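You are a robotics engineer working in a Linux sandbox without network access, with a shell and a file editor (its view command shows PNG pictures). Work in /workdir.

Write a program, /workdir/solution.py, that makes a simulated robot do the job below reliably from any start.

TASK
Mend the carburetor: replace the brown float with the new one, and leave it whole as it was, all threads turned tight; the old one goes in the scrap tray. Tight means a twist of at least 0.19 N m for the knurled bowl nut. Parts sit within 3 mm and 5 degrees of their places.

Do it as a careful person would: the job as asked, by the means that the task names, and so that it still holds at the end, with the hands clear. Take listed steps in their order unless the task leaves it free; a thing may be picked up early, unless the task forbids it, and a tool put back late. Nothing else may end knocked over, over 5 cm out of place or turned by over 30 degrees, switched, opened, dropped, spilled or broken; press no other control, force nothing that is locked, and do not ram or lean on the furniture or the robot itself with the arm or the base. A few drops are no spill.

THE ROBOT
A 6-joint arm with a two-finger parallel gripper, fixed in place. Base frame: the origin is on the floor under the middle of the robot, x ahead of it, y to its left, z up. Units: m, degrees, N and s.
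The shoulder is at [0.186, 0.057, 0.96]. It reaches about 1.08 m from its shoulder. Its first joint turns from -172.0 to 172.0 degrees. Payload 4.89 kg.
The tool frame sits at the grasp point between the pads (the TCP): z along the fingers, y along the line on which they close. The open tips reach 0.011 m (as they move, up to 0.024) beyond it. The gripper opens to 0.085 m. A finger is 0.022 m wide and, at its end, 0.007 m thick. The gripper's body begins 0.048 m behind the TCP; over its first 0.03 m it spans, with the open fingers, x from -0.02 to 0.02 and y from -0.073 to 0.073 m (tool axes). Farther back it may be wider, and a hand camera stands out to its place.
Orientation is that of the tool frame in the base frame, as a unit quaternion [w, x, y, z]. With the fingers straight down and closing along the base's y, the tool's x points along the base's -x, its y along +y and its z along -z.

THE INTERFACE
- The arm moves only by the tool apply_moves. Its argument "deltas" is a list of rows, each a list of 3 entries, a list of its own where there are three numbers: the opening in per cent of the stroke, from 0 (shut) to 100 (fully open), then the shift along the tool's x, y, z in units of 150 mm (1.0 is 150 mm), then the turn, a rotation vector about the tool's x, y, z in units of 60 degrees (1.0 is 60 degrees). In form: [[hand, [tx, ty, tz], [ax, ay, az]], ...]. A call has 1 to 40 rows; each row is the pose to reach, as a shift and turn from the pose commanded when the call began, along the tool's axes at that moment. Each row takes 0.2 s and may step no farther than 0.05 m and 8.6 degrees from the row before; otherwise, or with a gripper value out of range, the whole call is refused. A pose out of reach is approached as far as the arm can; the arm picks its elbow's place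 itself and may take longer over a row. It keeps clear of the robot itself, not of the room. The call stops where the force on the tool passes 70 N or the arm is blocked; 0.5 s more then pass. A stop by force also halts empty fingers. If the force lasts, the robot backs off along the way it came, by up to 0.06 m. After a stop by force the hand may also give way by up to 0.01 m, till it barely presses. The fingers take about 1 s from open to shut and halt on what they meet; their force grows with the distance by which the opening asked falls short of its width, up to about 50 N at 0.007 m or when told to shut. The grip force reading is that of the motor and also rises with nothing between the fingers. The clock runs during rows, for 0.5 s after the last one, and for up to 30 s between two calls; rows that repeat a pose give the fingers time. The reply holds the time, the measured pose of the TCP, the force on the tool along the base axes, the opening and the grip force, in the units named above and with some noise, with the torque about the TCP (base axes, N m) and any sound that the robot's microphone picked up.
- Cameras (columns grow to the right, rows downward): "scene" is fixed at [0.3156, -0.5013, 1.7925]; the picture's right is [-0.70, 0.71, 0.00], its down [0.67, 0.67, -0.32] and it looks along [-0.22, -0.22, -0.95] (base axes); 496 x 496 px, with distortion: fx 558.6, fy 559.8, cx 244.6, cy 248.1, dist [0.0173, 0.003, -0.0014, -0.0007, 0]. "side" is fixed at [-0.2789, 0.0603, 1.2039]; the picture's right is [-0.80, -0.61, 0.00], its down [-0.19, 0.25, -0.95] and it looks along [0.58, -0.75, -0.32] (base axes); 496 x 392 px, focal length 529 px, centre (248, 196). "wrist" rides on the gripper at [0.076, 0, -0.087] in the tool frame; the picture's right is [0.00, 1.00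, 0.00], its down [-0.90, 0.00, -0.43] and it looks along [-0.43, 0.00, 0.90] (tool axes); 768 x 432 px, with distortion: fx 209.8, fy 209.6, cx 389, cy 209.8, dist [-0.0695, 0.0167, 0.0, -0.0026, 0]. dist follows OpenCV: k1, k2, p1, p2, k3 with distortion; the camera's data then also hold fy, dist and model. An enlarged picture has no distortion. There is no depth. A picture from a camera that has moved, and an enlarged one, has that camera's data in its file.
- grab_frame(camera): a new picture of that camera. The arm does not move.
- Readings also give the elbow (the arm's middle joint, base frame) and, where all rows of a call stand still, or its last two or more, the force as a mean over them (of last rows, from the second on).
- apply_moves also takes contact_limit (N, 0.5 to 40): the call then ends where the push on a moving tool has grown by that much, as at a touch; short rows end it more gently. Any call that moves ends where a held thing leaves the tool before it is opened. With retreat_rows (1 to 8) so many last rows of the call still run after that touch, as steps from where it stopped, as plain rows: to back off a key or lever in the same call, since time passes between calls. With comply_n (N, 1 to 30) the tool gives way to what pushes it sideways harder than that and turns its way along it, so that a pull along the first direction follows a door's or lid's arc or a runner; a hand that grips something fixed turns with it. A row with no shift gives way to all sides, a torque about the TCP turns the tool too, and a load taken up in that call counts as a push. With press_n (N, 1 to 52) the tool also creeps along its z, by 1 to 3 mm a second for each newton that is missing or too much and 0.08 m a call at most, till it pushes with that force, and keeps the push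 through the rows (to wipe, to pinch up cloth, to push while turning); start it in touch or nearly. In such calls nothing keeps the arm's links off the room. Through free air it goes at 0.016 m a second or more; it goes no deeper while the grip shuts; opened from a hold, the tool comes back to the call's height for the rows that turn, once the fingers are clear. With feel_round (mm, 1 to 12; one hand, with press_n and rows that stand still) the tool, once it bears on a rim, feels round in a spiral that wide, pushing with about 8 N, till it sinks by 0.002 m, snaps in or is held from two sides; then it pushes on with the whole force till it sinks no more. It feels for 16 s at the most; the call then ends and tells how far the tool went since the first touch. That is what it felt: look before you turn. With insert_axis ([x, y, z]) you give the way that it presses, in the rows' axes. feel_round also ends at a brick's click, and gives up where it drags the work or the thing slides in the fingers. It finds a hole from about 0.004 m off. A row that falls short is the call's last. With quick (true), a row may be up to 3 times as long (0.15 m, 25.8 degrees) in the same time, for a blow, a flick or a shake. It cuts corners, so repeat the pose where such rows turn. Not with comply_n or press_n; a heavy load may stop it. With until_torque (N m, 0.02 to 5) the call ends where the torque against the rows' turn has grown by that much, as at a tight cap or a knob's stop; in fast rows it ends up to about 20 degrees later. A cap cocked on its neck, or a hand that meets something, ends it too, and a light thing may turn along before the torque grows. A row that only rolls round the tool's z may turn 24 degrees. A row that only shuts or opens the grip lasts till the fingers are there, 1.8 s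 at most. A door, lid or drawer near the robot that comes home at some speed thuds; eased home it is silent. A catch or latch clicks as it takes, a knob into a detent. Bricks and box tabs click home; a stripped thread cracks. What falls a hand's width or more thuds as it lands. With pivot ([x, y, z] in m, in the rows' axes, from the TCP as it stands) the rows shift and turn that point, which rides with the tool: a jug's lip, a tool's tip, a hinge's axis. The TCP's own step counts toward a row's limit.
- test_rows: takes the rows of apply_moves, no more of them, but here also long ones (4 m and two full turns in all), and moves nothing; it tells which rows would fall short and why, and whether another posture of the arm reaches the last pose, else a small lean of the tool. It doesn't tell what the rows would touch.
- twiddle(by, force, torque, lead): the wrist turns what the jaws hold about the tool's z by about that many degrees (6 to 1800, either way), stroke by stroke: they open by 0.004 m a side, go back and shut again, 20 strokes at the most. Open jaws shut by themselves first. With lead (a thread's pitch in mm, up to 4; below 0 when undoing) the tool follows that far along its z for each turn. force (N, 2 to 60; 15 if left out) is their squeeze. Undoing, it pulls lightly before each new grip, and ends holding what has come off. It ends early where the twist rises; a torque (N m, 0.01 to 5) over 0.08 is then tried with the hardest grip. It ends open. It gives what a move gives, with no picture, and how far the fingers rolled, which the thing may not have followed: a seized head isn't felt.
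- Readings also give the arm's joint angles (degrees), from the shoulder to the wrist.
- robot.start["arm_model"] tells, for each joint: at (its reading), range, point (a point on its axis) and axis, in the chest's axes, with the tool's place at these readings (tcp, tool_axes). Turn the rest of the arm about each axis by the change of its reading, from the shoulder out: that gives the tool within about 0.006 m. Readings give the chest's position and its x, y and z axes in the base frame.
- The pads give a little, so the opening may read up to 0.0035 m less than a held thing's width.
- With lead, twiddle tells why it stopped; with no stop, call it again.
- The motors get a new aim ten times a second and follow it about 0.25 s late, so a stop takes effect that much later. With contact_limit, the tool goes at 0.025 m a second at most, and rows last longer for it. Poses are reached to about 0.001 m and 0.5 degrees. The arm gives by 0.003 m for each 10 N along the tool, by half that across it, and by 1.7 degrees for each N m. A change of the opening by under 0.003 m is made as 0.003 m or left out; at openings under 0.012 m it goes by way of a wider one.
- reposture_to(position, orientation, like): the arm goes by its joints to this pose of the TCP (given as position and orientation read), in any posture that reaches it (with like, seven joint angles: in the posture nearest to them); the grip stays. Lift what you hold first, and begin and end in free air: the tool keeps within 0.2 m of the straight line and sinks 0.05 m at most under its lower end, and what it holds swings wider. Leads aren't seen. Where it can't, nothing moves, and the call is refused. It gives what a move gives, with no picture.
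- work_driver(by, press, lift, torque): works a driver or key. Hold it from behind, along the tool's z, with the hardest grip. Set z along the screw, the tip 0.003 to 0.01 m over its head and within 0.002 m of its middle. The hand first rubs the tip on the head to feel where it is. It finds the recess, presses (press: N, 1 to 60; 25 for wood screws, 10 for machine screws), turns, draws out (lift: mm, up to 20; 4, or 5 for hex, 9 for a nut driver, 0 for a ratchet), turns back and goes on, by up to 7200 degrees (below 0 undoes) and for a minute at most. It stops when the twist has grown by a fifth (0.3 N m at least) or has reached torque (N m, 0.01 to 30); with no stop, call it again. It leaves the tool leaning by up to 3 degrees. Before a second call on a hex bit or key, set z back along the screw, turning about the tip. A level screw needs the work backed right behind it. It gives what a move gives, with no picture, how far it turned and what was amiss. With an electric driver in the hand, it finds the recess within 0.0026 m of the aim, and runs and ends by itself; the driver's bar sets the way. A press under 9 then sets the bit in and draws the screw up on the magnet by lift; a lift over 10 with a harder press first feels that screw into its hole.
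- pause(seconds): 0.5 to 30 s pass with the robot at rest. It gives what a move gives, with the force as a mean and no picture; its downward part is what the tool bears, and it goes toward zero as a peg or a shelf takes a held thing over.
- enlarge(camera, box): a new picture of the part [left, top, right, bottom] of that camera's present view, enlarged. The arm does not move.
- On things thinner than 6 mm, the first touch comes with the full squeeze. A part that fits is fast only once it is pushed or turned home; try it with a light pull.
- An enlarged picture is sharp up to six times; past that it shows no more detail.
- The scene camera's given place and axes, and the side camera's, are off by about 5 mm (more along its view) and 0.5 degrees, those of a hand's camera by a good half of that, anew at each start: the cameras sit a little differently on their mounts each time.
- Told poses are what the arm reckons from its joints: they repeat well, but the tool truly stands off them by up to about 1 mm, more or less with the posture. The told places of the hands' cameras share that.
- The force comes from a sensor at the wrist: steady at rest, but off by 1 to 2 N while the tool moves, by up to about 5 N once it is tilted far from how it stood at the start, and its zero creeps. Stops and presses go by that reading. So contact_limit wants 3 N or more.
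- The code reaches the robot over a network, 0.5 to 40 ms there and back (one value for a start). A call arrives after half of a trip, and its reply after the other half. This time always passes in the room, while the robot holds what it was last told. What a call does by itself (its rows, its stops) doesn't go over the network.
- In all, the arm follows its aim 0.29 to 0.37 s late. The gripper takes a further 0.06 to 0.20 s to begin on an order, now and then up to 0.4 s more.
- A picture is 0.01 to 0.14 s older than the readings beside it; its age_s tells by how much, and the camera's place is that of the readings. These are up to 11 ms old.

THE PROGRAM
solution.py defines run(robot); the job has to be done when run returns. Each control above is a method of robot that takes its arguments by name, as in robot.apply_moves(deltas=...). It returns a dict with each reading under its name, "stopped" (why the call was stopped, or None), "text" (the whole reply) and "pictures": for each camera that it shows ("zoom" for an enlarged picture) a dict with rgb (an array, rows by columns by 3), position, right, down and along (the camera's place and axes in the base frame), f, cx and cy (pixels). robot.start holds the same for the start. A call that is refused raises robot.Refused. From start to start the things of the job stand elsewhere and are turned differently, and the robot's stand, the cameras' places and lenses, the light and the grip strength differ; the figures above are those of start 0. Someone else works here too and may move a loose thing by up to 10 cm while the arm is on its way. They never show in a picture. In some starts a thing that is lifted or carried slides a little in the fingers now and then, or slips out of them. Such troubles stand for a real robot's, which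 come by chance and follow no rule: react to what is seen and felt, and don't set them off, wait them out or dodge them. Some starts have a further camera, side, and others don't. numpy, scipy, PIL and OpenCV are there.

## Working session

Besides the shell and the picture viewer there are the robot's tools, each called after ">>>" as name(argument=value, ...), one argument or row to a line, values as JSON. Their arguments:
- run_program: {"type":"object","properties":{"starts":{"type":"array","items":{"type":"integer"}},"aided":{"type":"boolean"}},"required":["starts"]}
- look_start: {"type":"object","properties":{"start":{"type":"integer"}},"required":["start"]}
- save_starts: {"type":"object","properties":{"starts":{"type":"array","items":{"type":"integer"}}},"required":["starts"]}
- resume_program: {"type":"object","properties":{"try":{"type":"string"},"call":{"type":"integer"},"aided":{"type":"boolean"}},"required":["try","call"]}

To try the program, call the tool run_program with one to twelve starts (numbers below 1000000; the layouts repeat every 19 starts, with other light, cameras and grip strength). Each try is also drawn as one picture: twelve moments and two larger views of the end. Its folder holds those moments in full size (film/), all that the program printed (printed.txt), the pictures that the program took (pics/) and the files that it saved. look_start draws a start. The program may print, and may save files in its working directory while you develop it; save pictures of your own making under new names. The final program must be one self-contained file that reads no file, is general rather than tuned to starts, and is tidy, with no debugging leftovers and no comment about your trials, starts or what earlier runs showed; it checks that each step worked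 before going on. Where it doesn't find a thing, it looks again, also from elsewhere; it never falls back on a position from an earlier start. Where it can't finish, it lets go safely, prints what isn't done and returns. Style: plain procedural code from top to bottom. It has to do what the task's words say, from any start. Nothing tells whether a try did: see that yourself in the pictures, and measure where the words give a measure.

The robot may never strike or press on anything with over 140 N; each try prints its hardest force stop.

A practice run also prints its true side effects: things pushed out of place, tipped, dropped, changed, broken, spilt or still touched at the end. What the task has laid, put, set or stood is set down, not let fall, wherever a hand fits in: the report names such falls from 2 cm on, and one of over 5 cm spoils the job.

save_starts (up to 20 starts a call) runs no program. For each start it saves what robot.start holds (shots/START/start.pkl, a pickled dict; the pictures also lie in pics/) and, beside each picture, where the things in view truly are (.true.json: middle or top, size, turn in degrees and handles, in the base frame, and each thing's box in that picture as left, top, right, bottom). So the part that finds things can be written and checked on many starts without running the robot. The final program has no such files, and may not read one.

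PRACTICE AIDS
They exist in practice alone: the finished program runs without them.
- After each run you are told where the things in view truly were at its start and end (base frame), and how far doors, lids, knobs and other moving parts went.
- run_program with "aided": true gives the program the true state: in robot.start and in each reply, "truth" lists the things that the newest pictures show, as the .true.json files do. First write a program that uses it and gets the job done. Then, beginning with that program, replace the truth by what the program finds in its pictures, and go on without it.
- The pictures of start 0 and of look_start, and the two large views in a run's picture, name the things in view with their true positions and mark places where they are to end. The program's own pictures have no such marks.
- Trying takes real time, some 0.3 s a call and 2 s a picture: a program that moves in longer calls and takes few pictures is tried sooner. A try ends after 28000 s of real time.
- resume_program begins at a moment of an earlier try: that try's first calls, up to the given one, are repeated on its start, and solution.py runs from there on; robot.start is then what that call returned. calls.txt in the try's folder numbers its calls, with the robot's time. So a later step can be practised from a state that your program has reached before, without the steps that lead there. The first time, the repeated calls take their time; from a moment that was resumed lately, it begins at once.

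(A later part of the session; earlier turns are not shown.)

```bash
cd /workdir && wc -l dev/main.py && sed -n 1,420p dev/main.py
```

```text
1175 dev/main.py
"""Replace the brown float of a carburetor with the new one.

The nut, the washer and the bowl are taken off and parked on the bench, the brown float is set in
the scrap tray, and the new float, the bowl, the washer and the nut go on again. All of these parts
are round: each is found by its colour and measured by fitting its rims to an enlarged picture.
A part's place is the middle of its foot; the carburetor's is the middle of the deck that bears the bowl.
"""
import itertools
from types import SimpleNamespace

import cv2
import numpy as np
from scipy.spatial.transform import Rotation

MM = 0.001
UP = np.array([0.0, 0.0, 1.0])

# Colours: the lowest and the highest greenness, warmth and lightness, against those of the bench.
BENCH = ((-0.08, -0.28, -9), (0.15, 0.3, 9))
BRASS = ((-0.06, 0.5, -9), (0.25, 2.0, 9))
BROWN = ((-0.33, 0.55, -9), (-0.02, 1.6, 0.15))
RED = ((-2.0, 0.5, -9), (-0.35, 3.0, 9))
BLACK = ((-0.33, -0.2, -9), (-0.09, 0.4, -0.4))
WHITE = ((-0.3, -0.15, 0.1), (-0.09, 0.38, 9))

# Half sections in mm: radius, and height over the part's foot.
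NUT = [(3.2, 0), (7.4, 0), (7.4, 5.8), (11.7, 5.8), (12.37, 6.25), (12.37, 14.3), (11.9, 15), (3.25, 14.75)]
WASHER = [(3.38, 0.28), (9.03, 0.28), (9.03, 2.79), (3.38, 2.79)]
BOWL = [(24, 0), (26.55, 0), (26.55, 2), (25.4, 3.4), (25.4, 28.3), (22.5, 32), (6.5, 31.9), (5.45, 36.3),
        (3.5, 36.4), (3.5, 30), (21.5, 30), (24, 27.5)]
FLOAT = [(6.63, 0), (18, 0), (20.1, 2), (20.1, 18), (18.05, 20.1), (7.5, 20.2), (6.63, 19)]
BODY = [(0, -6), (28.5, -6), (28.5, -1.4), (27.5, -0.5), (27.5, 0), (3, 0), (3, 49), (2.05, 50.4), (0, 50.4)]

DECK_HEIGHT = 0.068         # over the bench
NUT_HOME = 0.039            # the foot of the tight nut, over the deck
NUT_TOP = 0.054             # over the deck
TRAVEL_HEIGHT = 0.102       # of the TCP, over the deck
LOOSE_HEIGHT = 0.034        # what the loose things on the bench stand at the most
TRAY_RIM, TRAY_FLOOR = 0.030, 0.004
TRAY_SIZE = np.array([0.13, 0.10])
TIGHT, AIMED_TWIST = 0.19, 0.30     # N m
TIPPED = 7                  # degrees of tilt

STROKE = 0.085
SWING_AXIS = np.array([0.06, 0.0, 0.0])
LEANS = (0, 6, 12, 18, 24, 30, -6, -12, -18, -24)
CELL, CELLS = 0.003, 321    # the map of the bench round the carburetor


class Stuck(Exception):
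    """The job cannot go on."""


# ---------------------------------------------------------------- geometry

def unit(vector):
    return vector / np.linalg.norm(vector, axis=-1, keepdims=True)


def turn(rotation_vector):
    return Rotation.from_rotvec(rotation_vector).as_matrix()


def at_level(point, z):
    return np.array([point[0], point[1], z])


def apart(a, b):
    """The distance in plan."""
    return np.linalg.norm((a - b)[..., :2], axis=-1)


def bearing(point):
    return np.arctan2(point[1] - SWING_AXIS[1], point[0] - SWING_AXIS[0])


def heading(angle):
    return np.array([np.cos(angle), np.sin(angle), 0.0])


def tool_axes(point, yaw=0.0, lean=0.0):
    """Fingers down over a point, the camera toward the robot; then leant outward and turned (degrees)."""
    leant = turn([0, -np.radians(lean), 0]) @ np.diag([-1.0, 1.0, -1.0])
    return turn(UP * (bearing(point) + np.radians(yaw))) @ leant


def lean_of(upward):
    """The hand's lean at which this direction of the tool frame points up."""
    return np.degrees(np.arctan2(-upward[0], -upward[2]))


def yaw_and_lean(point, axes):
    yaw = np.degrees(np.arctan2(-axes[0, 1], axes[1, 1]) - bearing(point))
    return np.array([(yaw + 180) % 360 - 180, lean_of(UP @ axes)])


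def frame_of(axis):
    """Three axes as columns, the given one last."""
    x = unit(np.cross(np.eye(3)[np.argmin(abs(axis))], axis))
    return np.stack([x, np.cross(axis, x), axis], 1)


def circle(count):
    angles = np.linspace(0, 2 * np.pi, count, endpoint=False)
    return np.stack([np.cos(angles), np.sin(angles), 0 * angles], 1)


def hand_boxes(gap):
    """Opposite corners, in the tool frame, of boxes that enclose the gripper at this opening."""
    half = gap / 2
    tip = np.interp(gap, [0.025, 0.04, 0.052, 0.066, 0.085], [0.024, 0.0228, 0.021, 0.018, 0.011])
    boxes = [((-0.038, -0.038, -0.15), (0.038, 0.038, -0.072)), ((-0.02, -0.045, -0.08), (0.02, 0.045, -0.046))]
    for side in (-1, 1):
        boxes += [((-0.0115, side * (half - 0.0003), tip - 0.04), (0.0115, side * (half + 0.007), tip + 0.0005)),
                  ((-0.011, side * half, tip - 0.04), (0.011, side * (half + 0.015), tip - 0.005)),
                  ((-0.015, side * half, -0.05), (0.015, side * (half + 0.03), tip - 0.034)),
                  ((-0.02, side * (half - 0.001), -0.08), (0.02, side * (0.058 + 0.4 * half), tip - 0.05))]
    return boxes


# ---------------------------------------------------------------- pictures

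def make_view(picture):
    """A picture with its camera; `free` marks the pixels that the hand does not cover."""
    free = np.zeros(picture['rgb'].shape[:2], np.uint8)
    free[3:-3, 3:-3] = 1
    return dict(rgb=picture['rgb'], free=free, edges={}, origin=np.array(picture['position'], float),
                axes=np.array([picture['right'], picture['down'], picture['along']], float),
                focal=np.array([picture['f'], picture.get('fy', picture['f'])], float),
                centre=np.array([picture['cx'], picture['cy']], float),
                distortion=np.array(picture.get('dist', np.zeros(5)), float))


def remounted(view, error):
    """The view with its camera shifted and turned along its own axes."""
    return dict(view, origin=view['origin'] + error[:3] @ view['axes'], axes=turn(error[3:]) @ view['axes'])


def project(view, points):
    local = (points - view['origin']) @ view['axes'].T
    depth = np.maximum(local[..., 2], 0.005)
    x, y = local[..., 0] / depth, local[..., 1] / depth
    if view['distortion'].any():
        k1, k2, p1, p2, k3 = view['distortion']
        r2 = x * x + y * y
        radial = 1 + r2 * (k1 + r2 * (k2 + r2 * k3))
        x, y = (x * radial + 2 * p1 * x * y + p2 * (r2 + 2 * x * x),
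                y * radial + 2 * p2 * x * y + p1 * (r2 + 2 * y * y))
    return np.clip(np.stack([x, y], -1) * view['focal'] + view['centre'], -20000, 20000)


def ray(view, pixel):
    flat = ((np.array(pixel) - view['centre']) / view['focal']).reshape(1, 1, 2)
    return unit(np.append(cv2.undistortPoints(flat, np.eye(3), view['distortion']), 1) @ view['axes'])


def pixels_per_metre(view, point):
    return view['focal'][0] / np.linalg.norm(point - view['origin'])


def sample(image, pixels):
    flat = pixels.reshape(-1, pixels.shape[-2], 2).astype(np.float32)
    return cv2.remap(image, flat, None, cv2.INTER_LINEAR).reshape(pixels.shape[:-1] + image.shape[2:])


def read_picture(job, camera, picture):
    """A view with the camera's known error taken out and its colours measured against the bench."""
    view = make_view(picture)
    if camera == 'wrist':
        view = remounted(view, job.mount_error)
        for low, high in hand_boxes(job.gap):
            corners = job.place + np.array(list(itertools.product(*zip(low, high)))) @ job.axes.T
            cv2.fillConvexPoly(view['free'], cv2.convexHull(project(view, corners).astype(np.int32)), 0)
    logs = np.log(cv2.GaussianBlur(view['rgb'].astype(np.float32), (0, 0), 0.7) + 4)
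    tints = logs @ np.float32([[-0.5, 1, 1 / 3], [1, 0, 1 / 3], [-0.5, -1, 1 / 3]])
    green = (tints[..., 0] > 0.09) & (abs(tints[..., 1] + 0.05) < 0.33)
    if green.mean() > 0.05:
        job.bench_tint[camera] = np.median(tints[green], 0)
    view['tints'] = tints - job.bench_tint.get(camera, np.float32([0.19, -0.05, 4.5]))
    return view


def look(job, camera):
    return read_picture(job, camera, job.robot.grab_frame(camera=camera)['pictures'][camera])


def look_closely(job, camera, point, radius):
    """An enlarged view that takes in a ball round the point."""
    lens = job.lenses[camera]
    if camera == 'wrist':
        lens = dict(lens, origin=job.place + job.axes @ lens['origin'], axes=lens['axes'] @ job.axes.T)
    size = np.array(lens['rgb'].shape[1::-1])
    half = size * np.clip(radius * pixels_per_metre(lens, point) / size[1], 1 / 12, 1 / 4)
    middle = np.clip(project(lens, point), half, size - half)
    box = [int(edge) for edge in (*(middle - half), *(middle + half))]
    return read_picture(job, camera, job.robot.enlarge(camera=camera, box=box)['pictures']['zoom'])


def colour_mask(view, colour):
    low, high = colour
    return ((view['tints'] > low) & (view['tints'] < high)).all(2).astype(np.float32) * view['free']


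# ---------------------------------------------------------------- fitting round shapes

def make_shape(sections, rims, walls=()):
    """A body of revolution: its solid on a 0.1 mm grid, and the edges that show in pictures.

    These are its circular rims and, where the sight grazes them, its cylindrical walls.
    """
    solid = np.zeros((1500, 400), np.uint8)
    for section in sections:
        cv2.fillPoly(solid, [np.round(np.array(section) * 10 + [0, 750]).astype(np.int32)], 1)
    edges = []
    for radius, z in rims:
        ring = circle(int(24 + 3 * radius))
        edges.append([(ring * radius + UP * z) * MM, np.cross(UP, ring), 0 * ring])
    for radius, low, high in walls:
        ring = circle(72)
        edges += [[(ring * radius + UP * z) * MM, 0 * ring + UP, ring] for z in np.arange(low + 0.7, high, 1.4)]
    points, tangents, wall_normals = np.concatenate(edges, 1)
    return dict(solid=cv2.erode(solid, np.ones((5, 5), np.uint8)), points=points, tangents=tangents,
                wall_normals=wall_normals)


def visible_rims(shape, view, foot, axis):
    """The edge points that the camera sees, from the foot, and their normals in the picture."""
    frame = frame_of(axis)
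    toward_eye = unit((view['origin'] - foot) @ frame - shape['points'])
    edge = abs((shape['wall_normals'] * toward_eye).sum(1)) < 0.044 * np.linalg.norm(toward_eye[:, :2], axis=1)
    sight = shape['points'][edge, None] + toward_eye[edge, None] * np.arange(0.4, 70, 0.8)[:, None] * MM
    cells = np.stack([np.hypot(sight[..., 0], sight[..., 1]) * 1e4, sight[..., 2] * 1e4 + 750], -1)
    points, tangents = shape['points'][edge] @ frame.T, shape['tangents'][edge] @ frame.T
    pixels = project(view, foot + points)
    seen = ~sample(shape['solid'], cells).any(1) & (sample(view['free'], pixels) > 0)
    along = unit((project(view, foot + points + 0.1 * MM * tangents) - pixels)[seen])
    return points[seen], along @ [[0, 1], [-1, 0]]


def edge_strength(view, blur, pixels, normals):
    """The contrast across the given normals, in all colours together."""
    if blur not in view['edges']:
        image = cv2.GaussianBlur(np.log(view['rgb'].astype(np.float32) + 25), (0, 0), blur)
        gx, gy = (cv2.Sobel(image, cv2.CV_32F, *order) * (0.31 * blur) for order in ((1, 0), (0, 1)))
        view['edges'][blur] = np.dstack([(gx * gx).mean(2), (gx * gy).mean(2), (gy * gy).mean(2)])
    tensor, nx, ny = sample(view['edges'][blur], pixels), normals[..., 0], normals[..., 1]
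    return np.sqrt(np.maximum(tensor[..., 0] * nx * nx + 2 * tensor[..., 1] * nx * ny + tensor[..., 2] * ny * ny, 0))


def nearest_edges(view, points, normals, width):
    """How far along its normal the likeliest edge lies from each point, and how clear that edge is."""
    steps = np.linspace(-width, width, 41)
    across = normals[:, None] * steps[:, None] * pixels_per_metre(view, points.mean(0))
    strength = edge_strength(view, 1.5, project(view, points)[:, None] + across, normals[:, None])
    strength = cv2.GaussianBlur(strength.astype(np.float32), (3, 3), 0)
    inner = strength[:, 1:-1]
    peaks = (inner > strength[:, :-2]) & (inner >= strength[:, 2:])
    best = (peaks * inner / (inner + 0.1) * np.exp(-1.5 * (steps[1:-1] / width) ** 2)).argmax(1) + 1
    before, top, after = (strength[np.arange(len(points)), best + k] for k in (-1, 0, 1))
    fraction = np.clip((before - after) / (2 * (before - 2 * top + after) - 1e-9), -0.5, 0.5)
    return steps[best] + fraction * (steps[1] - steps[0]), peaks.any(1) * np.clip((top - 0.02) / 0.08, 0, 1)


def refine(shape, views, foot, axis, leeway):
    """Draw the rims onto the edges of the views.

    `leeway` tells how far the foot (3), the axis (3) and the camera's mount (6) may be expected to
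    be off; zeros hold them. The quality is the share of the visible rims that lies on edges.
    """
    leeway = np.pad(leeway, (0, 12 - len(leeway)))
    loose, change = np.flatnonzero(leeway), np.zeros(12)
    for width in np.array([1.5] * (3 if leeway[3] else 1) + [1.0, 0.7, 0.5, 0.5]) * MM:
        matrix, pull = np.eye(len(loose)), -change[loose] / leeway[loose]
        place, hits, count = foot + change[:3], 0.0, 0
        for given in views:
            view = remounted(given, change[6:])
            points, normals = visible_rims(shape, view, place, turn(change[3:6]) @ axis)
            if len(points) < 12:
                continue
            offsets, weights = nearest_edges(view, place + points, normals, width)
            hits, count = hits + weights[abs(offsets) < 0.25 * MM].sum(), count + len(points)
            pixels, slopes = project(view, place + points), []
            for step in 0.01 * np.diag(leeway)[loose]:
                moved = project(remounted(given, (change + step)[6:]), place + step[:3] + points @ turn(step[3:6]).T)
                slopes.append(100 * ((moved - pixels) * normals).sum(1))
            slopes = np.array(slopes) / pixels_per_metre(view, place + points.mean(0))
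            weights = weights / (1 + (offsets / (0.3 * width)) ** 2) / (0.4 * MM) ** 2
            matrix += (slopes * weights) @ slopes.T
            pull += (slopes * weights) @ offsets
        change[loose] += np.linalg.solve(matrix, pull) * leeway[loose]
    return SimpleNamespace(foot=foot + change[:3], axis=turn(change[3:6]) @ axis, mount_error=change[6:],
                           quality=hits / max(count, 40))


def fit(shape, view, foot, across, deep, axis=UP):
    """The best fit within `across` of the foot sideways and `deep` along the line of sight.

    An axis that is not plumb is fitted as well.
    """
    points, normals = visible_rims(shape, view, foot, axis)
    if len(points) < 12:
        return SimpleNamespace(foot=foot, axis=axis, quality=0.0)
    line = foot + points.mean(0) - view['origin']
    distance, step = np.linalg.norm(line), max(0.5 * MM, across / 10)
    sideways = np.arange(-across, across + step / 2, step)
    depths = np.linspace(-deep, deep, 2 * int(deep / (0.022 * distance)) + 1)
    grid = np.array(list(itertools.product(sideways, sideways, depths)))
    shifts = grid @ frame_of(unit(line)).T
    blur = max(1.5, round(0.5 * step * view['focal'][0] / distance))
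    strength = edge_strength(view, blur, project(view, foot + shifts[:, None] + points[::2]), normals[::2])
    merit, fits = (strength / (strength + 0.15)).mean(1), []
    leeway = np.repeat([0.03 * distance, 0.17 * (abs(axis[2]) < 0.999)], 3)
    for _ in range(3):
        best = merit.argmax()
        fits.append(refine(shape, [view], foot + shifts[best], axis, leeway))
        merit[np.linalg.norm((grid - grid[best]) * [1, 1, 0.2], axis=1) < 2.2 * step] = 0
    return max(fits, key=lambda found: found.quality)


def along_sight(view, foot, middle, z):
    """Where the foot of a thing, seen with this foot and middle, is if it lies on level z."""
    line = middle - view['origin']
    return foot + line * (z - foot[2]) / line[2]


# ---------------------------------------------------------------- the parts

def make_part(name, colour, section, tilts, face, seat, hold, opening, squeeze):
    """`tilts` are those at which it can lie, in degrees. The rest is in mm: `face` is a ring on the part's
    top, `seat` the height over the deck at which it is set on the stud, `hold` that of the TCP over its
    foot; the fingers go from `opening` to `squeeze` on it, and bear on its longest wall, about its waist."""
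    radius, height = np.max(section, 0) * MM
    walls = [(r, low, high) for (r, low), (upper_r, high) in zip(section, section[1:]) if r == upper_r and high > low]
    _, low, high = max(walls, key=lambda wall: wall[2] - wall[1])
    return SimpleNamespace(name=name, colour=colour, shape=make_shape([section], section, walls), tilts=tilts,
                           hull=np.vstack([(circle(24) * r + UP * z) * MM for r, z in section]),
                           face=circle(36) * face[0] * MM + UP * face[1] * MM, radius=radius, height=height,
                           waist=(low + high) / 2 * MM, seat=seat * MM, hold=hold * MM, opening=opening * MM,
                           squeeze=squeeze * MM, place=None, axis=UP, failed_grips=[])


def make_parts():
    return (make_part('bowl nut', BLACK, NUT, (0, 20, 50, 90, 180), (8, 15), 45, 28, 40, 20),
            make_part('sealing washer', RED, WASHER, (0, 25), (6.5, 3), 36, 21.5, 28, 13.5),
            make_part('float bowl', BRASS, BOWL, (0, 15, 35, 90, 166, 180), (18, 32), 0, 31, 66, 47),
            make_part('brown float', BROWN, FLOAT, (0, 15, 35, 60, 90), (13, 20), 4, 28, 54, 36),
            make_part('new float', WHITE, FLOAT, (0, 15, 35, 60, 90), (13, 20), 4, 28, 54, 36))


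def make_carburetor():
    nut = [(radius, z + NUT_HOME / MM) for radius, z in NUT]
    return make_shape([nut, BOWL, BODY], nut[4:] + BOWL[1:6] + BODY[1:4] + BODY[7:8])


def tilt_of(axis):
    return np.degrees(np.arccos(np.clip(axis[2], -1, 1)))


def foot_height(part, tilt):
    """How high over the ground the part's foot is when it lies at this tilt."""
    return max(-(part.hull @ turn([0, np.radians(tilt), 0])[2]).min(), 0.0)


def ground_under(part):
    """The point of the ground under the part's middle."""
    return at_level(part.place + part.axis * part.height / 2, part.place[2] - foot_height(part, tilt_of(part.axis)))


def has_colour(view, part, foot, axis=UP):
    """Whether the part's colour shows on its top or, where it is tipped, round its waist."""
    ring = part.face if tilt_of(axis) < 45 else part.face * [1, 1, 0] + UP * part.waist
    pixels = project(view, foot + ring @ frame_of(axis).T)
    return sample(colour_mask(view, part.colour), pixels).sum() > 0.4 * max(sample(view['free'], pixels).sum(), 12)


def match_outline(view, likeness, part, foot, axis):
    """Slide the part's outline over a quarter-size map of its colour; returns the best merit, with that pose."""
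    pixels = project(view, foot + part.hull @ frame_of(axis).T) / 4
    corner = pixels.min(0)
    pattern = np.zeros(np.int32(pixels.max(0) - corner + 2)[::-1], np.float32)
    cv2.fillConvexPoly(pattern, cv2.convexHull(np.int32((pixels - corner) * 8)), 1, shift=3)
    merits = cv2.filter2D(likeness, -1, pattern, anchor=(0, 0), borderType=cv2.BORDER_CONSTANT)
    _, merit, _, best = cv2.minMaxLoc(merits)
    shift = 4 * (best - corner) / view['focal'] * ((foot - view['origin']) @ view['axes'][2])
    return merit, foot + shift @ view['axes'][:2], axis


def fit_any_way(view, part, ground):
    """The best fit among all the ways in which the part can lie near a point of the ground.

    Lying flat is favoured, and most so upside down, where more of the rims are faint.
    """
    likeness = 2 * colour_mask(view, part.colour) - view['free']
    likeness = cv2.resize(likeness, None, fx=0.25, fy=0.25, interpolation=cv2.INTER_AREA)
    fits = [fit(part.shape, view, ground, 0.008, 0.012)]
    for tilt in part.tilts:
        matches = []
        for angle in np.radians(np.arange(0, 360, 7.5) if tilt % 180 else [0]):
            axis = turn(np.radians(tilt) * heading(angle)) @ UP
            foot = at_level(ground - axis * part.waist, ground[2] + foot_height(part, tilt))
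            matches.append(match_outline(view, likeness, part, foot, axis))
        for quarter in np.array_split(range(len(matches)), min(len(matches), 4)):
            _, foot, axis = max((matches[k] for k in quarter), key=lambda match: match[0])
            fits.append(fit(part.shape, view, foot, 0.003, 0.012, axis))
    fits += [fit(part.shape, view, found.foot, 0.003, 0.012, found.axis)
             for found in sorted(fits, key=lambda found: -found.quality)[:4]]
    return max(fits, key=lambda found: found.quality + {0: 0.1, 180: 0.2}.get(tilt_of(found.axis), 0))


def on_stud(job, place):
    return apart(place, job.deck) < 0.004


# ---------------------------------------------------------------- the map of the bench

def map_points(job, height):
    """The middles of the map's cells, so high over the bench."""
    y, x = (np.mgrid[:CELLS, :CELLS] - CELLS // 2) * CELL
    return np.dstack([job.deck[0] + x, job.deck[1] + y, np.full_like(x, job.bench + height)])
```

```bash
cd /workdir && cat dev/off4.py; cat dev/ed.py; ls runs
```

```text
import sys, time, glob; sys.path.insert(0,'/workdir/dev')
from lg import log, pic, sheet
import main
from main import *
from off2 import view_of, draw
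nut,washer,bowl,old,new=parts=make_parts()
NAMES={'bowl nut':'knurled bowl nut','sealing washer':'red sealing washer'}
FITS=[]
_fit=main.fit
def spy(*a,**k):
    r=_fit(*a,**k); FITS.append(r); return r
main.fit=spy
for run in sys.argv[2:]:
    for i,e in enumerate(log(run)):
        if 'dist' in e['meta'] or e['cam']!='wrist': continue
        if not ('tipped' in e['tag'] or 'find' in e['tag']) or not e['truth']: continue
        ps=[p for p in parts if e['tag'].endswith(p.name)]
        if not ps or sys.argv[1] not in ps[0].name: continue
        part=ps[0]; ts=[t for t in e['truth'] if t['name']==NAMES.get(part.name,part.name)]
        if not ts: continue
        t=ts[0]; c=np.array(t['centre']); v=view_of(e); px=project(v,c)
        if not (100<px[0]<668 and 60<px[1]<372): continue
        ground=at_level(c+[0.003,-0.002,0],0.7405 if c[2]<0.78 else c[2]-part.height/2)
        FITS.clear(); t0=time.time(); f=fit_any_way(v,part,ground)
        oth=[g for g in FITS if (abs(g.axis@f.axis) if part in (old,new) else g.axis@f.axis)<0.95]
        g=max(oth,key=lambda g:g.quality) if oth else f
        tt=t['tilt'] if part in (nut,bowl) or t['tilt']<170 else 0
        print('  ' if abs(tilt_of(f.axis)-tt)<5 else 'XX',run,i,part.name,'z %.3f'%c[2],t['tilt'],'-> %.0f q %.2f'%(tilt_of(f.axis),f.quality),has_colour(v,part,f.foot,f.axis),((f.foot+f.axis*part.height/2-c)*1000).round(1),'| next %.0f q %.2f  %.1fs'%(tilt_of(g.axis),g.quality,time.time()-t0))
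import re
def load(): return open('/workdir/dev/main.py').read()
def save(s): open('/workdir/dev/main.py','w').write(s)
def sub(old,new):
    s=load(); assert s.count(old)==1,(s.count(old),old); save(s.replace(old,new))
def func(name,new):
    s=load(); m=re.search(r'^def %s\(.*?(?=^(def |# ---|class )|\Z)'%name,s,re.S|re.M); assert m,name
    save(s[:m.start()]+(new.strip('\n')+'\n\n\n' if new.strip() else '')+s[m.end():])
002_start0
003_start3
004_start3
005_start3
006_start3
007_start3
008_start3
009_start3
010_start0
011_start3
012_start3
013_start2
013_start4
013_start5
013_start8
014_start10
014_start11
014_start12
014_start13
014_start15
014_start16
014_start17
014_start18
014_start6
014_start7
014_start8
014_start9
015_start0
015_start3
016_start0
016_start1
016_start14
016_start16
016_start3
016_start6
017_start10
017_start11
017_start12
017_start15
017_start16
017_start17
017_start19
017_start2
017_start20
017_start4
017_start5
017_start7
018_start13
018_start3
018_start8
018_start9
019_start3
019_start6
019_start8
019_start9
```

```bash
cd /workdir && sed -n 420,800p dev/main.py
```

```text
def map_cells(job, points):
    return (points - job.deck)[..., :2] / CELL + CELLS // 2


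def disc(radius):
    size = 2 * int(round(radius / CELL)) + 1
    return cv2.getStructuringElement(cv2.MORPH_ELLIPSE, (size, size))


def note_bench(job, view):
    """Enter in the map where this view shows bare bench and where it does not."""
    points = map_points(job, 0)
    pixels = project(view, points)
    steep = apart(points, view['origin']) < 1.3 * (view['origin'][2] - job.bench)
    seen = steep & (sample(view['free'], pixels) > 0)
    job.bare[seen] = sample(colour_mask(view, BENCH), pixels)[seen] > 0.5


def bench_heights(job, without=None):
    """How high the things on the bench may stand: a broad thing is taken to rise steeply from its edge."""
    points = map_points(job, 0)
    _, patches, sizes, _ = cv2.connectedComponentsWithStats(job.bare, connectivity=4)
    bare = (patches > 0) & (sizes[patches, cv2.CC_STAT_AREA] * CELL ** 2 > 0.005)
    covered = cv2.morphologyEx(np.uint8(~bare), cv2.MORPH_OPEN, disc(CELL))
    if without:
        reach = without.radius + 0.008 if tilt_of(without.axis) < TIPPED else without.radius + without.height / 2
        covered[apart(points, ground_under(without)) < reach] = 0
    depth = cv2.distanceTransform(covered, cv2.DIST_L2, 5) * CELL
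    broad = cv2.distanceTransform(np.uint8(depth < 0.085), cv2.DIST_L2, 5) * CELL < 0.11
    heights = covered * np.where(broad, np.minimum(0.03 + 2.2 * depth, 0.28), LOOSE_HEIGHT)
    if job.tray:
        heights[in_tray(job, points, 0)] = 0
    from_stud = apart(points, job.deck)
    heights[from_stud < 0.05] = DECK_HEIGHT
    heights[from_stud < 0.028] = DECK_HEIGHT + NUT_TOP
    return np.float32(heights)


def in_tray(job, points, margin):
    return (abs((points - job.tray.place) @ job.tray.sides.T) < TRAY_SIZE / 2 - 0.007 - margin).all(-1)


def best_places(job, merit, least, spacing):
    """The places on the bench with the highest merit, each some way from those before it."""
    points, merit = map_points(job, 0), merit.copy()
    while merit.max() > least:
        place = points[np.unravel_index(merit.argmax(), merit.shape)]
        yield place
        merit[apart(points, place) < spacing] = least


def spot_part(job, view, part, near=None):
    """Up to three places at which the view shows something of the part's colour and size."""
    points = map_points(job, 0.7 * part.height)
    tinted, bench = (sample(colour_mask(view, colour), project(view, points)) for colour in (part.colour, BENCH))
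    radius = np.hypot(*np.mgrid[-16:17, -16:17]) * CELL
    inside, around = (np.float32(ring / ring.sum())
                      for ring in (radius < part.radius, abs(radius - part.radius - 0.012) < 0.004))
    likeness = cv2.filter2D(tinted, -1, inside - around)
    merit = likeness + 0.5 * cv2.filter2D(bench, -1, around)
    if near is not None:
        merit = merit - apart(points, near)
    merit[(likeness < 0.3) | (bench_heights(job) > DECK_HEIGHT + 0.02)] = 0
    return list(itertools.islice(best_places(job, merit, 0.3, 0.025), 3))


def spot_tray(job, view):
    """The red rectangle of the tray's size, which may be partly hidden, and the directions of its sides."""
    points = map_points(job, TRAY_RIM)
    redness = sample(2 * colour_mask(view, RED) - view['free'], project(view, points))
    y, x = np.mgrid[-34:35, -34:35] * CELL
    tray, best = None, 0.3
    for angle in np.radians(np.arange(0, 180, 5)):
        sides = np.array([heading(angle), heading(angle + np.pi / 2)])
        beyond = (abs(np.dstack([x, y]) @ sides[:, :2].T) - TRAY_SIZE / 2).max(2)
        pattern = np.float32(2 * (beyond < 0) - (beyond < 0.012))
        likeness = cv2.filter2D(redness, -1, pattern / abs(pattern).sum(), borderType=cv2.BORDER_CONSTANT)
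        if likeness.max() > best:
            best, middle = likeness.max(), points[np.unravel_index(likeness.argmax(), likeness.shape)]
            tray = SimpleNamespace(place=at_level(middle, job.bench + TRAY_FLOOR), sides=sides)
    return tray


# ---------------------------------------------------------------- the arm

def note(job, reply):
    w, x, y, z = reply['orientation']
    job.place, job.axes = np.array(reply['position'], float), Rotation.from_quat([x, y, z, w]).as_matrix()
    job.gap, job.force, job.twist = reply['finger_gap'], np.array(reply['wrist_force']), reply['moment'][2]


def trust_readings(job, share=1.0):
    """Bring the pose that the arm is believed to aim at toward the measured one."""
    job.aim_place = job.aim_place + share * (job.place - job.aim_place)
    job.aim_axes = turn(share * Rotation.from_matrix(job.axes @ job.aim_axes.T).as_rotvec()) @ job.aim_axes


def changes_along(job, poses):
    """The shifts (m) and the turns (degrees, running on past half a turn) to these poses, along the tool's axes."""
    changes = [np.zeros(6)]
    for place, axes in poses:
        rotation = Rotation.from_matrix(job.aim_axes.T @ axes).as_rotvec(degrees=True)
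        if np.linalg.norm(rotation - changes[-1][3:]) > 200:
            rotation = rotation - 360 * unit(rotation)
        changes.append(np.concatenate([(place - job.aim_place) @ job.aim_axes, rotation]))
    return changes


def make_row(job, change):
    return [float(100 * job.opening / STROKE), (change[:3] / 0.15).tolist(), (change[3:] / 60).tolist()]


def follow(job, poses, touch=None):
    """Move through poses, with `touch` only until the push has grown by so many N; tell if it got to the last."""
    step = touch * 0.7 * MM if touch else 0.035 if job.held else 0.045
    changes, rows = changes_along(job, poses), []
    for start, end in zip(changes, changes[1:]):
        count = max(np.linalg.norm((end - start)[:3]) / step, np.linalg.norm((end - start)[3:]) / 8)
        rows += [make_row(job, change) for change in np.linspace(start, end, int(min(count, 38)) + 2)[1:]]
    if len(rows) > 39:
        return follow(job, poses[:len(poses) // 2], touch) and follow(job, poses[len(poses) // 2:], touch)
    reply = job.robot.apply_moves(deltas=rows + rows[-1:], **({'contact_limit': touch} if touch else {}))
    note(job, reply)
    way = poses[-1][0] - job.aim_place
    if not reply['stopped'] and 'out of reach' not in reply['text']:
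        job.aim_place, job.aim_axes = poses[-1]
        trust_readings(job, 0 if touch or not way.any() else 0.3)
        return True
    if "on the row's line" in reply['text'] and way.any():
        job.aim_place = job.aim_place + unit(way) * ((job.place - job.aim_place) @ unit(way))
    else:
        trust_readings(job)
    if 'left the tool' in reply['text']:
        lose(job)
    return False


def move(job, place=None, axes=None, opening=None, touch=None):
    """Move in a straight line; what is not given stays as it is."""
    job.opening = job.opening if opening is None else opening
    return follow(job, [(job.aim_place if place is None else place, job.aim_axes if axes is None else axes)], touch)


def lower(job, place):
    """Go down to a place, the last stretch gently, and stop at a touch; tell if it got there."""
    if job.aim_place[2] > place[2] + 0.05 and not move(job, place + UP * 0.035, touch=8):
        return False
    return move(job, place, touch=4)


def hand_points(gap):
    """Points all over the gripper and its camera, in the tool frame."""
    boxes = hand_boxes(gap) + [((0.06, -0.016, -0.115), (0.1, 0.016, -0.08))]
    return np.vstack([list(itertools.product(*np.linspace(low, high, 4).T)) for low, high in boxes])


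def safe_levels(job, poses):
    """How high the TCP goes across at these poses: over everything, or with a part no higher than it has to."""
    top = job.deck[2] + TRAVEL_HEIGHT
    if not job.held:
        return np.full(len(poses), top)
    heights = np.maximum(cv2.dilate(bench_heights(job), disc(0.009)), LOOSE_HEIGHT)
    load = np.vstack([hand_points(job.gap), job.held.offset + job.held.part.hull @ frame_of(job.held.axis).T])
    needed = [(sample(heights, map_cells(job, place + load @ axes.T)) - load @ axes[2]).max() for place, axes in poses]
    return np.minimum(job.bench + np.array(needed) + 0.009, top)


def rise(job):
    """Go straight up to a safe level."""
    level = safe_levels(job, [(job.aim_place, job.aim_axes)])[0]
    return job.aim_place[2] > level - 0.003 or move(job, at_level(job.aim_place, level))


def routes(start, end, steps):
    """Ways across, in at least so many short steps: straight, or swinging round before or after reaching out."""
    swing = (bearing(end) - bearing(start) + np.pi) % (2 * np.pi) - np.pi
    angles = bearing(start) + np.linspace(0, swing, 2 + int(abs(swing) / 0.2))
    arcs = [[at_level(SWING_AXIS + apart(point, SWING_AXIS) * heading(angle), point[2]) for angle in angles]
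            for point in (start, end)]
    for corners in ([start, end], arcs[0] + [end], [start] + arcs[1]):
        lengths = np.cumsum([0, *np.linalg.norm(np.diff(corners, axis=0), axis=1)])
        stops = np.linspace(0, lengths[-1], int(np.clip(lengths[-1] / 0.02, steps, 24)) + 2)[1:]
        yield np.transpose([np.interp(stops, lengths, values) for values in np.transpose(corners)])


def plan(job, place, axes, below=None):
    """Poses that lead to this one, if the arm can also reach a little way round it and the place below.

    With a part in the hand they keep to the safe levels instead of the given height.
    """
    first, last = yaw_and_lean(job.aim_place, job.aim_axes), yaw_and_lean(place, axes)
    end = at_level(place, job.aim_place[2]) if job.held else place
    for route in routes(job.aim_place, end, np.linalg.norm(last - first) / 8):
        angles = np.linspace(first, last, len(route) + 1)[1:]
        turns = [tool_axes(point, yaw, lean) for point, (yaw, lean) in zip(route, angles)]
        if job.held:
            levels = safe_levels(job, list(zip(route, turns)))
            route[:, 2] = [(levels - 1.4 * apart(route, point)).max() for point in route]
        spare = [route[-1] + 0.01 * heading(bearing(place) + angle) for angle in np.radians([0, 120, 240])]
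        poses, beyond = list(zip(route, turns)), spare + ([] if below is None else [route[-1], below])
        changes = changes_along(job, poses + [(point, axes) for point in beyond])
        verdict = job.robot.test_rows(deltas=[make_row(job, change) for change in changes[1:]])['text']
        if 'short by' not in verdict:
            return poses if job.held else poses[::-2][::-1]
        if 'body' not in verdict:
            break
    return None


def travel(job, place, axes):
    """Rise and go across to a pose in free air; tell if it got there."""
    poses = rise(job) and plan(job, place, axes)
    return bool(poses) and follow(job, poses)


def clash(job, heights, pose, gap):
    """How deep the hand and the arm's wrist would reach into the things on the bench; nearness counts a little."""
    left = heading(bearing(pose.place) + np.pi / 2)
    wrist = pose.place - 0.242 * pose.axes[:, 2]
    inner_wrist = wrist + 0.1 * unit(np.cross(left, pose.axes[:, 2]))
    joints = np.vstack([middle + 0.05 * circle(8) - 0.06 * UP for middle in (wrist, inner_wrist, inner_wrist - 0.127 * left)])
    hand = pose.place + hand_points(gap) @ pose.axes.T
    total = 0.0
    for points, grown, weight in ((hand, heights[0], 1.0), (hand, heights[1], 0.2), (joints, heights[2], 0.5)):
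        depths = sample(grown, map_cells(job, points)) - np.maximum(points[:, 2] - job.bench, 0)
        total += weight * max(depths.max(), 0)
    return total


def hand_poses(point, offset, leans=LEANS, best_yaw=0):
    """Poses that put a point at `offset` in the tool frame, each with a cost for the hand's turn and lean."""
    for yaw, lean in itertools.product(range(-90, 91, 15), leans):
        axes = tool_axes(point, yaw, lean)
        yield SimpleNamespace(place=point - axes @ offset, axes=axes, upward=UP @ axes, point=point,
                              cost=(0.02 * abs(abs(yaw) - best_yaw) + 0.5 * abs(lean)) * MM)


def hover(job, poses, gap, without=None):
    """Go over the best of the poses by its cost and the room that it leaves; returns it, or None where that failed."""
    if not rise(job):
        return None
    heights = bench_heights(job, without)
    heights = [cv2.dilate(heights, disc(margin)) for margin in (0.003, 0.012)] + [np.minimum(heights, 0.19)]
    refused = []
    for pose in sorted(poses, key=lambda pose: pose.cost + (not on_stud(job, pose.point)) * clash(job, heights, pose, gap)):
        wrist = pose.place - 0.242 * pose.axes[:, 2]
        if all(np.linalg.norm(wrist - other) > 0.012 for other in refused):
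            way = plan(job, at_level(pose.place, job.deck[2] + TRAVEL_HEIGHT), pose.axes, below=pose.place)
            if way:
                return pose if follow(job, way) else None
            refused.append(wrist)
    return None


def wrist_views(job, point):
    """Wide views of the wrist camera: toward a point, and then from ever other places round it."""
    outward, left = heading(bearing(point)), heading(bearing(point) + np.pi / 2)
    for back, aside in ((0.1, 0), (0.1, 0.1), (0.1, -0.1), (0.22, 0.1), (0.1, 0.25), (0.1, -0.25), (0.22, -0.1)):
        place = at_level(point - back * outward + aside * left, job.deck[2] + TRAVEL_HEIGHT + 0.12)
        if travel(job, place, tool_axes(place)):
            yield look(job, 'wrist')


def search_views(job, point):
    """Views in which to seek something: from where the arm is, then from elsewhere and with the scene camera."""
    for view in itertools.chain([look(job, 'wrist')], wrist_views(job, point)):
        note_bench(job, view)
        yield view
        yield look(job, 'scene')


# ---------------------------------------------------------------- finding the carburetor

def spot_carburetor(job, camera, view):
    """The deck's place, if one of the brass things that stand free on the bench proves to be the carburetor."""
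    bench, guesses = colour_mask(view, BENCH), []
    brass = cv2.morphologyEx(np.uint8(colour_mask(view, BRASS)), cv2.MORPH_OPEN, np.ones((2, 2), np.uint8))
    for outline in cv2.findContours(brass, cv2.RETR_EXTERNAL, cv2.CHAIN_APPROX_NONE)[0]:
        middle, radius = cv2.minEnclosingCircle(outline)
        if radius > 6:
            bench_round = sample(bench, middle + 2.8 * radius * circle(48)[:, :2]).mean()
            guesses.append((bench_round, view['origin'] + ray(view, middle) * view['focal'][0] * 0.027 / radius))
    for _, bowl in sorted(guesses, key=lambda guess: -guess[0])[:4]:
        close = look_closely(job, camera, bowl, 0.05)
        found = fit(job.carburetor, close, bowl - UP * 0.022, 0.012, 0.25 * np.linalg.norm(bowl - view['origin']))
        if found.quality > 0.4 and has_colour(close, job.nut, found.foot + UP * NUT_HOME):
            return found.foot
    return None


def find_carburetor(job):
    """Find it roughly, swinging the arm out of the way where need be; returns the view that shows it."""
    start = job.aim_place
    for swing in (0, 0.5, -0.5, 1.0, -1.0):
        place = SWING_AXIS + turn(UP * swing) @ (start - SWING_AXIS)
        poses = swing and plan(job, place, tool_axes(place))
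        if not swing or poses and follow(job, poses):
            for camera in ('scene', 'wrist'):
                view = look(job, camera)
                job.deck = spot_carburetor(job, camera, view)
                if job.deck is not None:
                    return view
    raise Stuck('the carburetor was not found')


def view_carburetor(job, across, deep):
    view = look_closely(job, 'wrist', job.deck + UP * 0.035, 0.03 + across)
    return view, fit(job.carburetor, view, job.deck, across, deep)


def approach_carburetor(job):
    """Come over the nut by two ever nearer looks, and take its height by a touch; returns a wide view."""
    for wide in wrist_views(job, job.deck):
        _, found = view_carburetor(job, 0.02, 0.04)
        if found.quality > 0.4:
            break
    else:
        raise Stuck('the wrist camera does not see the carburetor')
    job.deck = found.foot
    if not travel(job, job.deck + UP * (TRAVEL_HEIGHT + 0.015), tool_axes(job.deck)):
        raise Stuck('the carburetor is out of reach')
    _, found = view_carburetor(job, 0.012, 0.018)
    job.deck = found.foot
    move(job, at_level(job.deck, job.aim_place[2]), opening=0.012)
    move(job)
    tips_on_nut = job.deck + UP * (NUT_TOP + 0.024)
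    if found.quality < 0.4 or move(job, tips_on_nut - UP * 0.02, touch=4) or job.place[2] > tips_on_nut[2] + 0.02:
        raise Stuck('the top of the nut was not felt')
    job.deck = at_level(job.deck, job.place[2] - NUT_TOP - 0.024)
    job.bench = job.deck[2] - DECK_HEIGHT
    return wide


def calibrate(job):
    """Look at the carburetor with the hand turned three ways: that gives its place and the camera's error."""
    views, feet, wide = [], [], []
    rise(job)
    for yaw, height in ((-70, 0), (70, 0), (0, 0.04), (0, 0)):
        if move(job, job.deck + UP * (TRAVEL_HEIGHT + height), tool_axes(job.deck, yaw), opening=STROKE):
            view, found = view_carburetor(job, 0.01, 0.015)
            if found.quality > 0.4:
                views.append(view)
                feet.append(found.foot)
            if not height:
                wide.append(look(job, 'wrist'))
    if len(views) < 3:
        raise Stuck('the carburetor could not be measured')
    matrix = np.vstack([np.hstack([np.eye(3)[:, :2], -view['axes'].T]) for view in views])
    first = np.linalg.lstsq(matrix, np.concatenate(feet - job.deck), rcond=None)[0]
    rough_error = np.concatenate([first[2:], np.zeros(3)])
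    found = refine(job.carburetor, [remounted(view, rough_error) for view in views], job.deck + at_level(first, 0),
                   UP, [0.003, 0.003, 0, 0, 0, 0, 0.003, 0.003, 0.003, 0.005, 0.005, 0.005])
    if found.quality < 0.4:
        raise Stuck('the views of the carburetor do not agree')
    job.deck, job.mount_error = found.foot, rough_error + found.mount_error
    return wide


def survey(job):
    """Measure the carburetor and map the bench round it."""
    first = find_carburetor(job)
    rough_deck = job.deck
    wide = [approach_carburetor(job)] + calibrate(job)
    first['origin'] = first['origin'] + job.deck - along_sight(first, rough_deck, rough_deck + UP * NUT_HOME, job.deck[2])
    bare = job.bare.copy()
    for view in [first] + [remounted(view, job.mount_error) for view in wide]:
        note_bench(job, view)
        bare |= job.bare
    job.bare = bare
    return first


# ---------------------------------------------------------------- finding and taking a part

def accept(job, part, view, found):
    """Note how the part lies, if the fit is a good one; the stud or the ground settles its distance."""
    if found.quality < 0.45:
        return False
    part.place, part.axis = found.foot, UP if tilt_of(found.axis) < TIPPED else found.axis
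```

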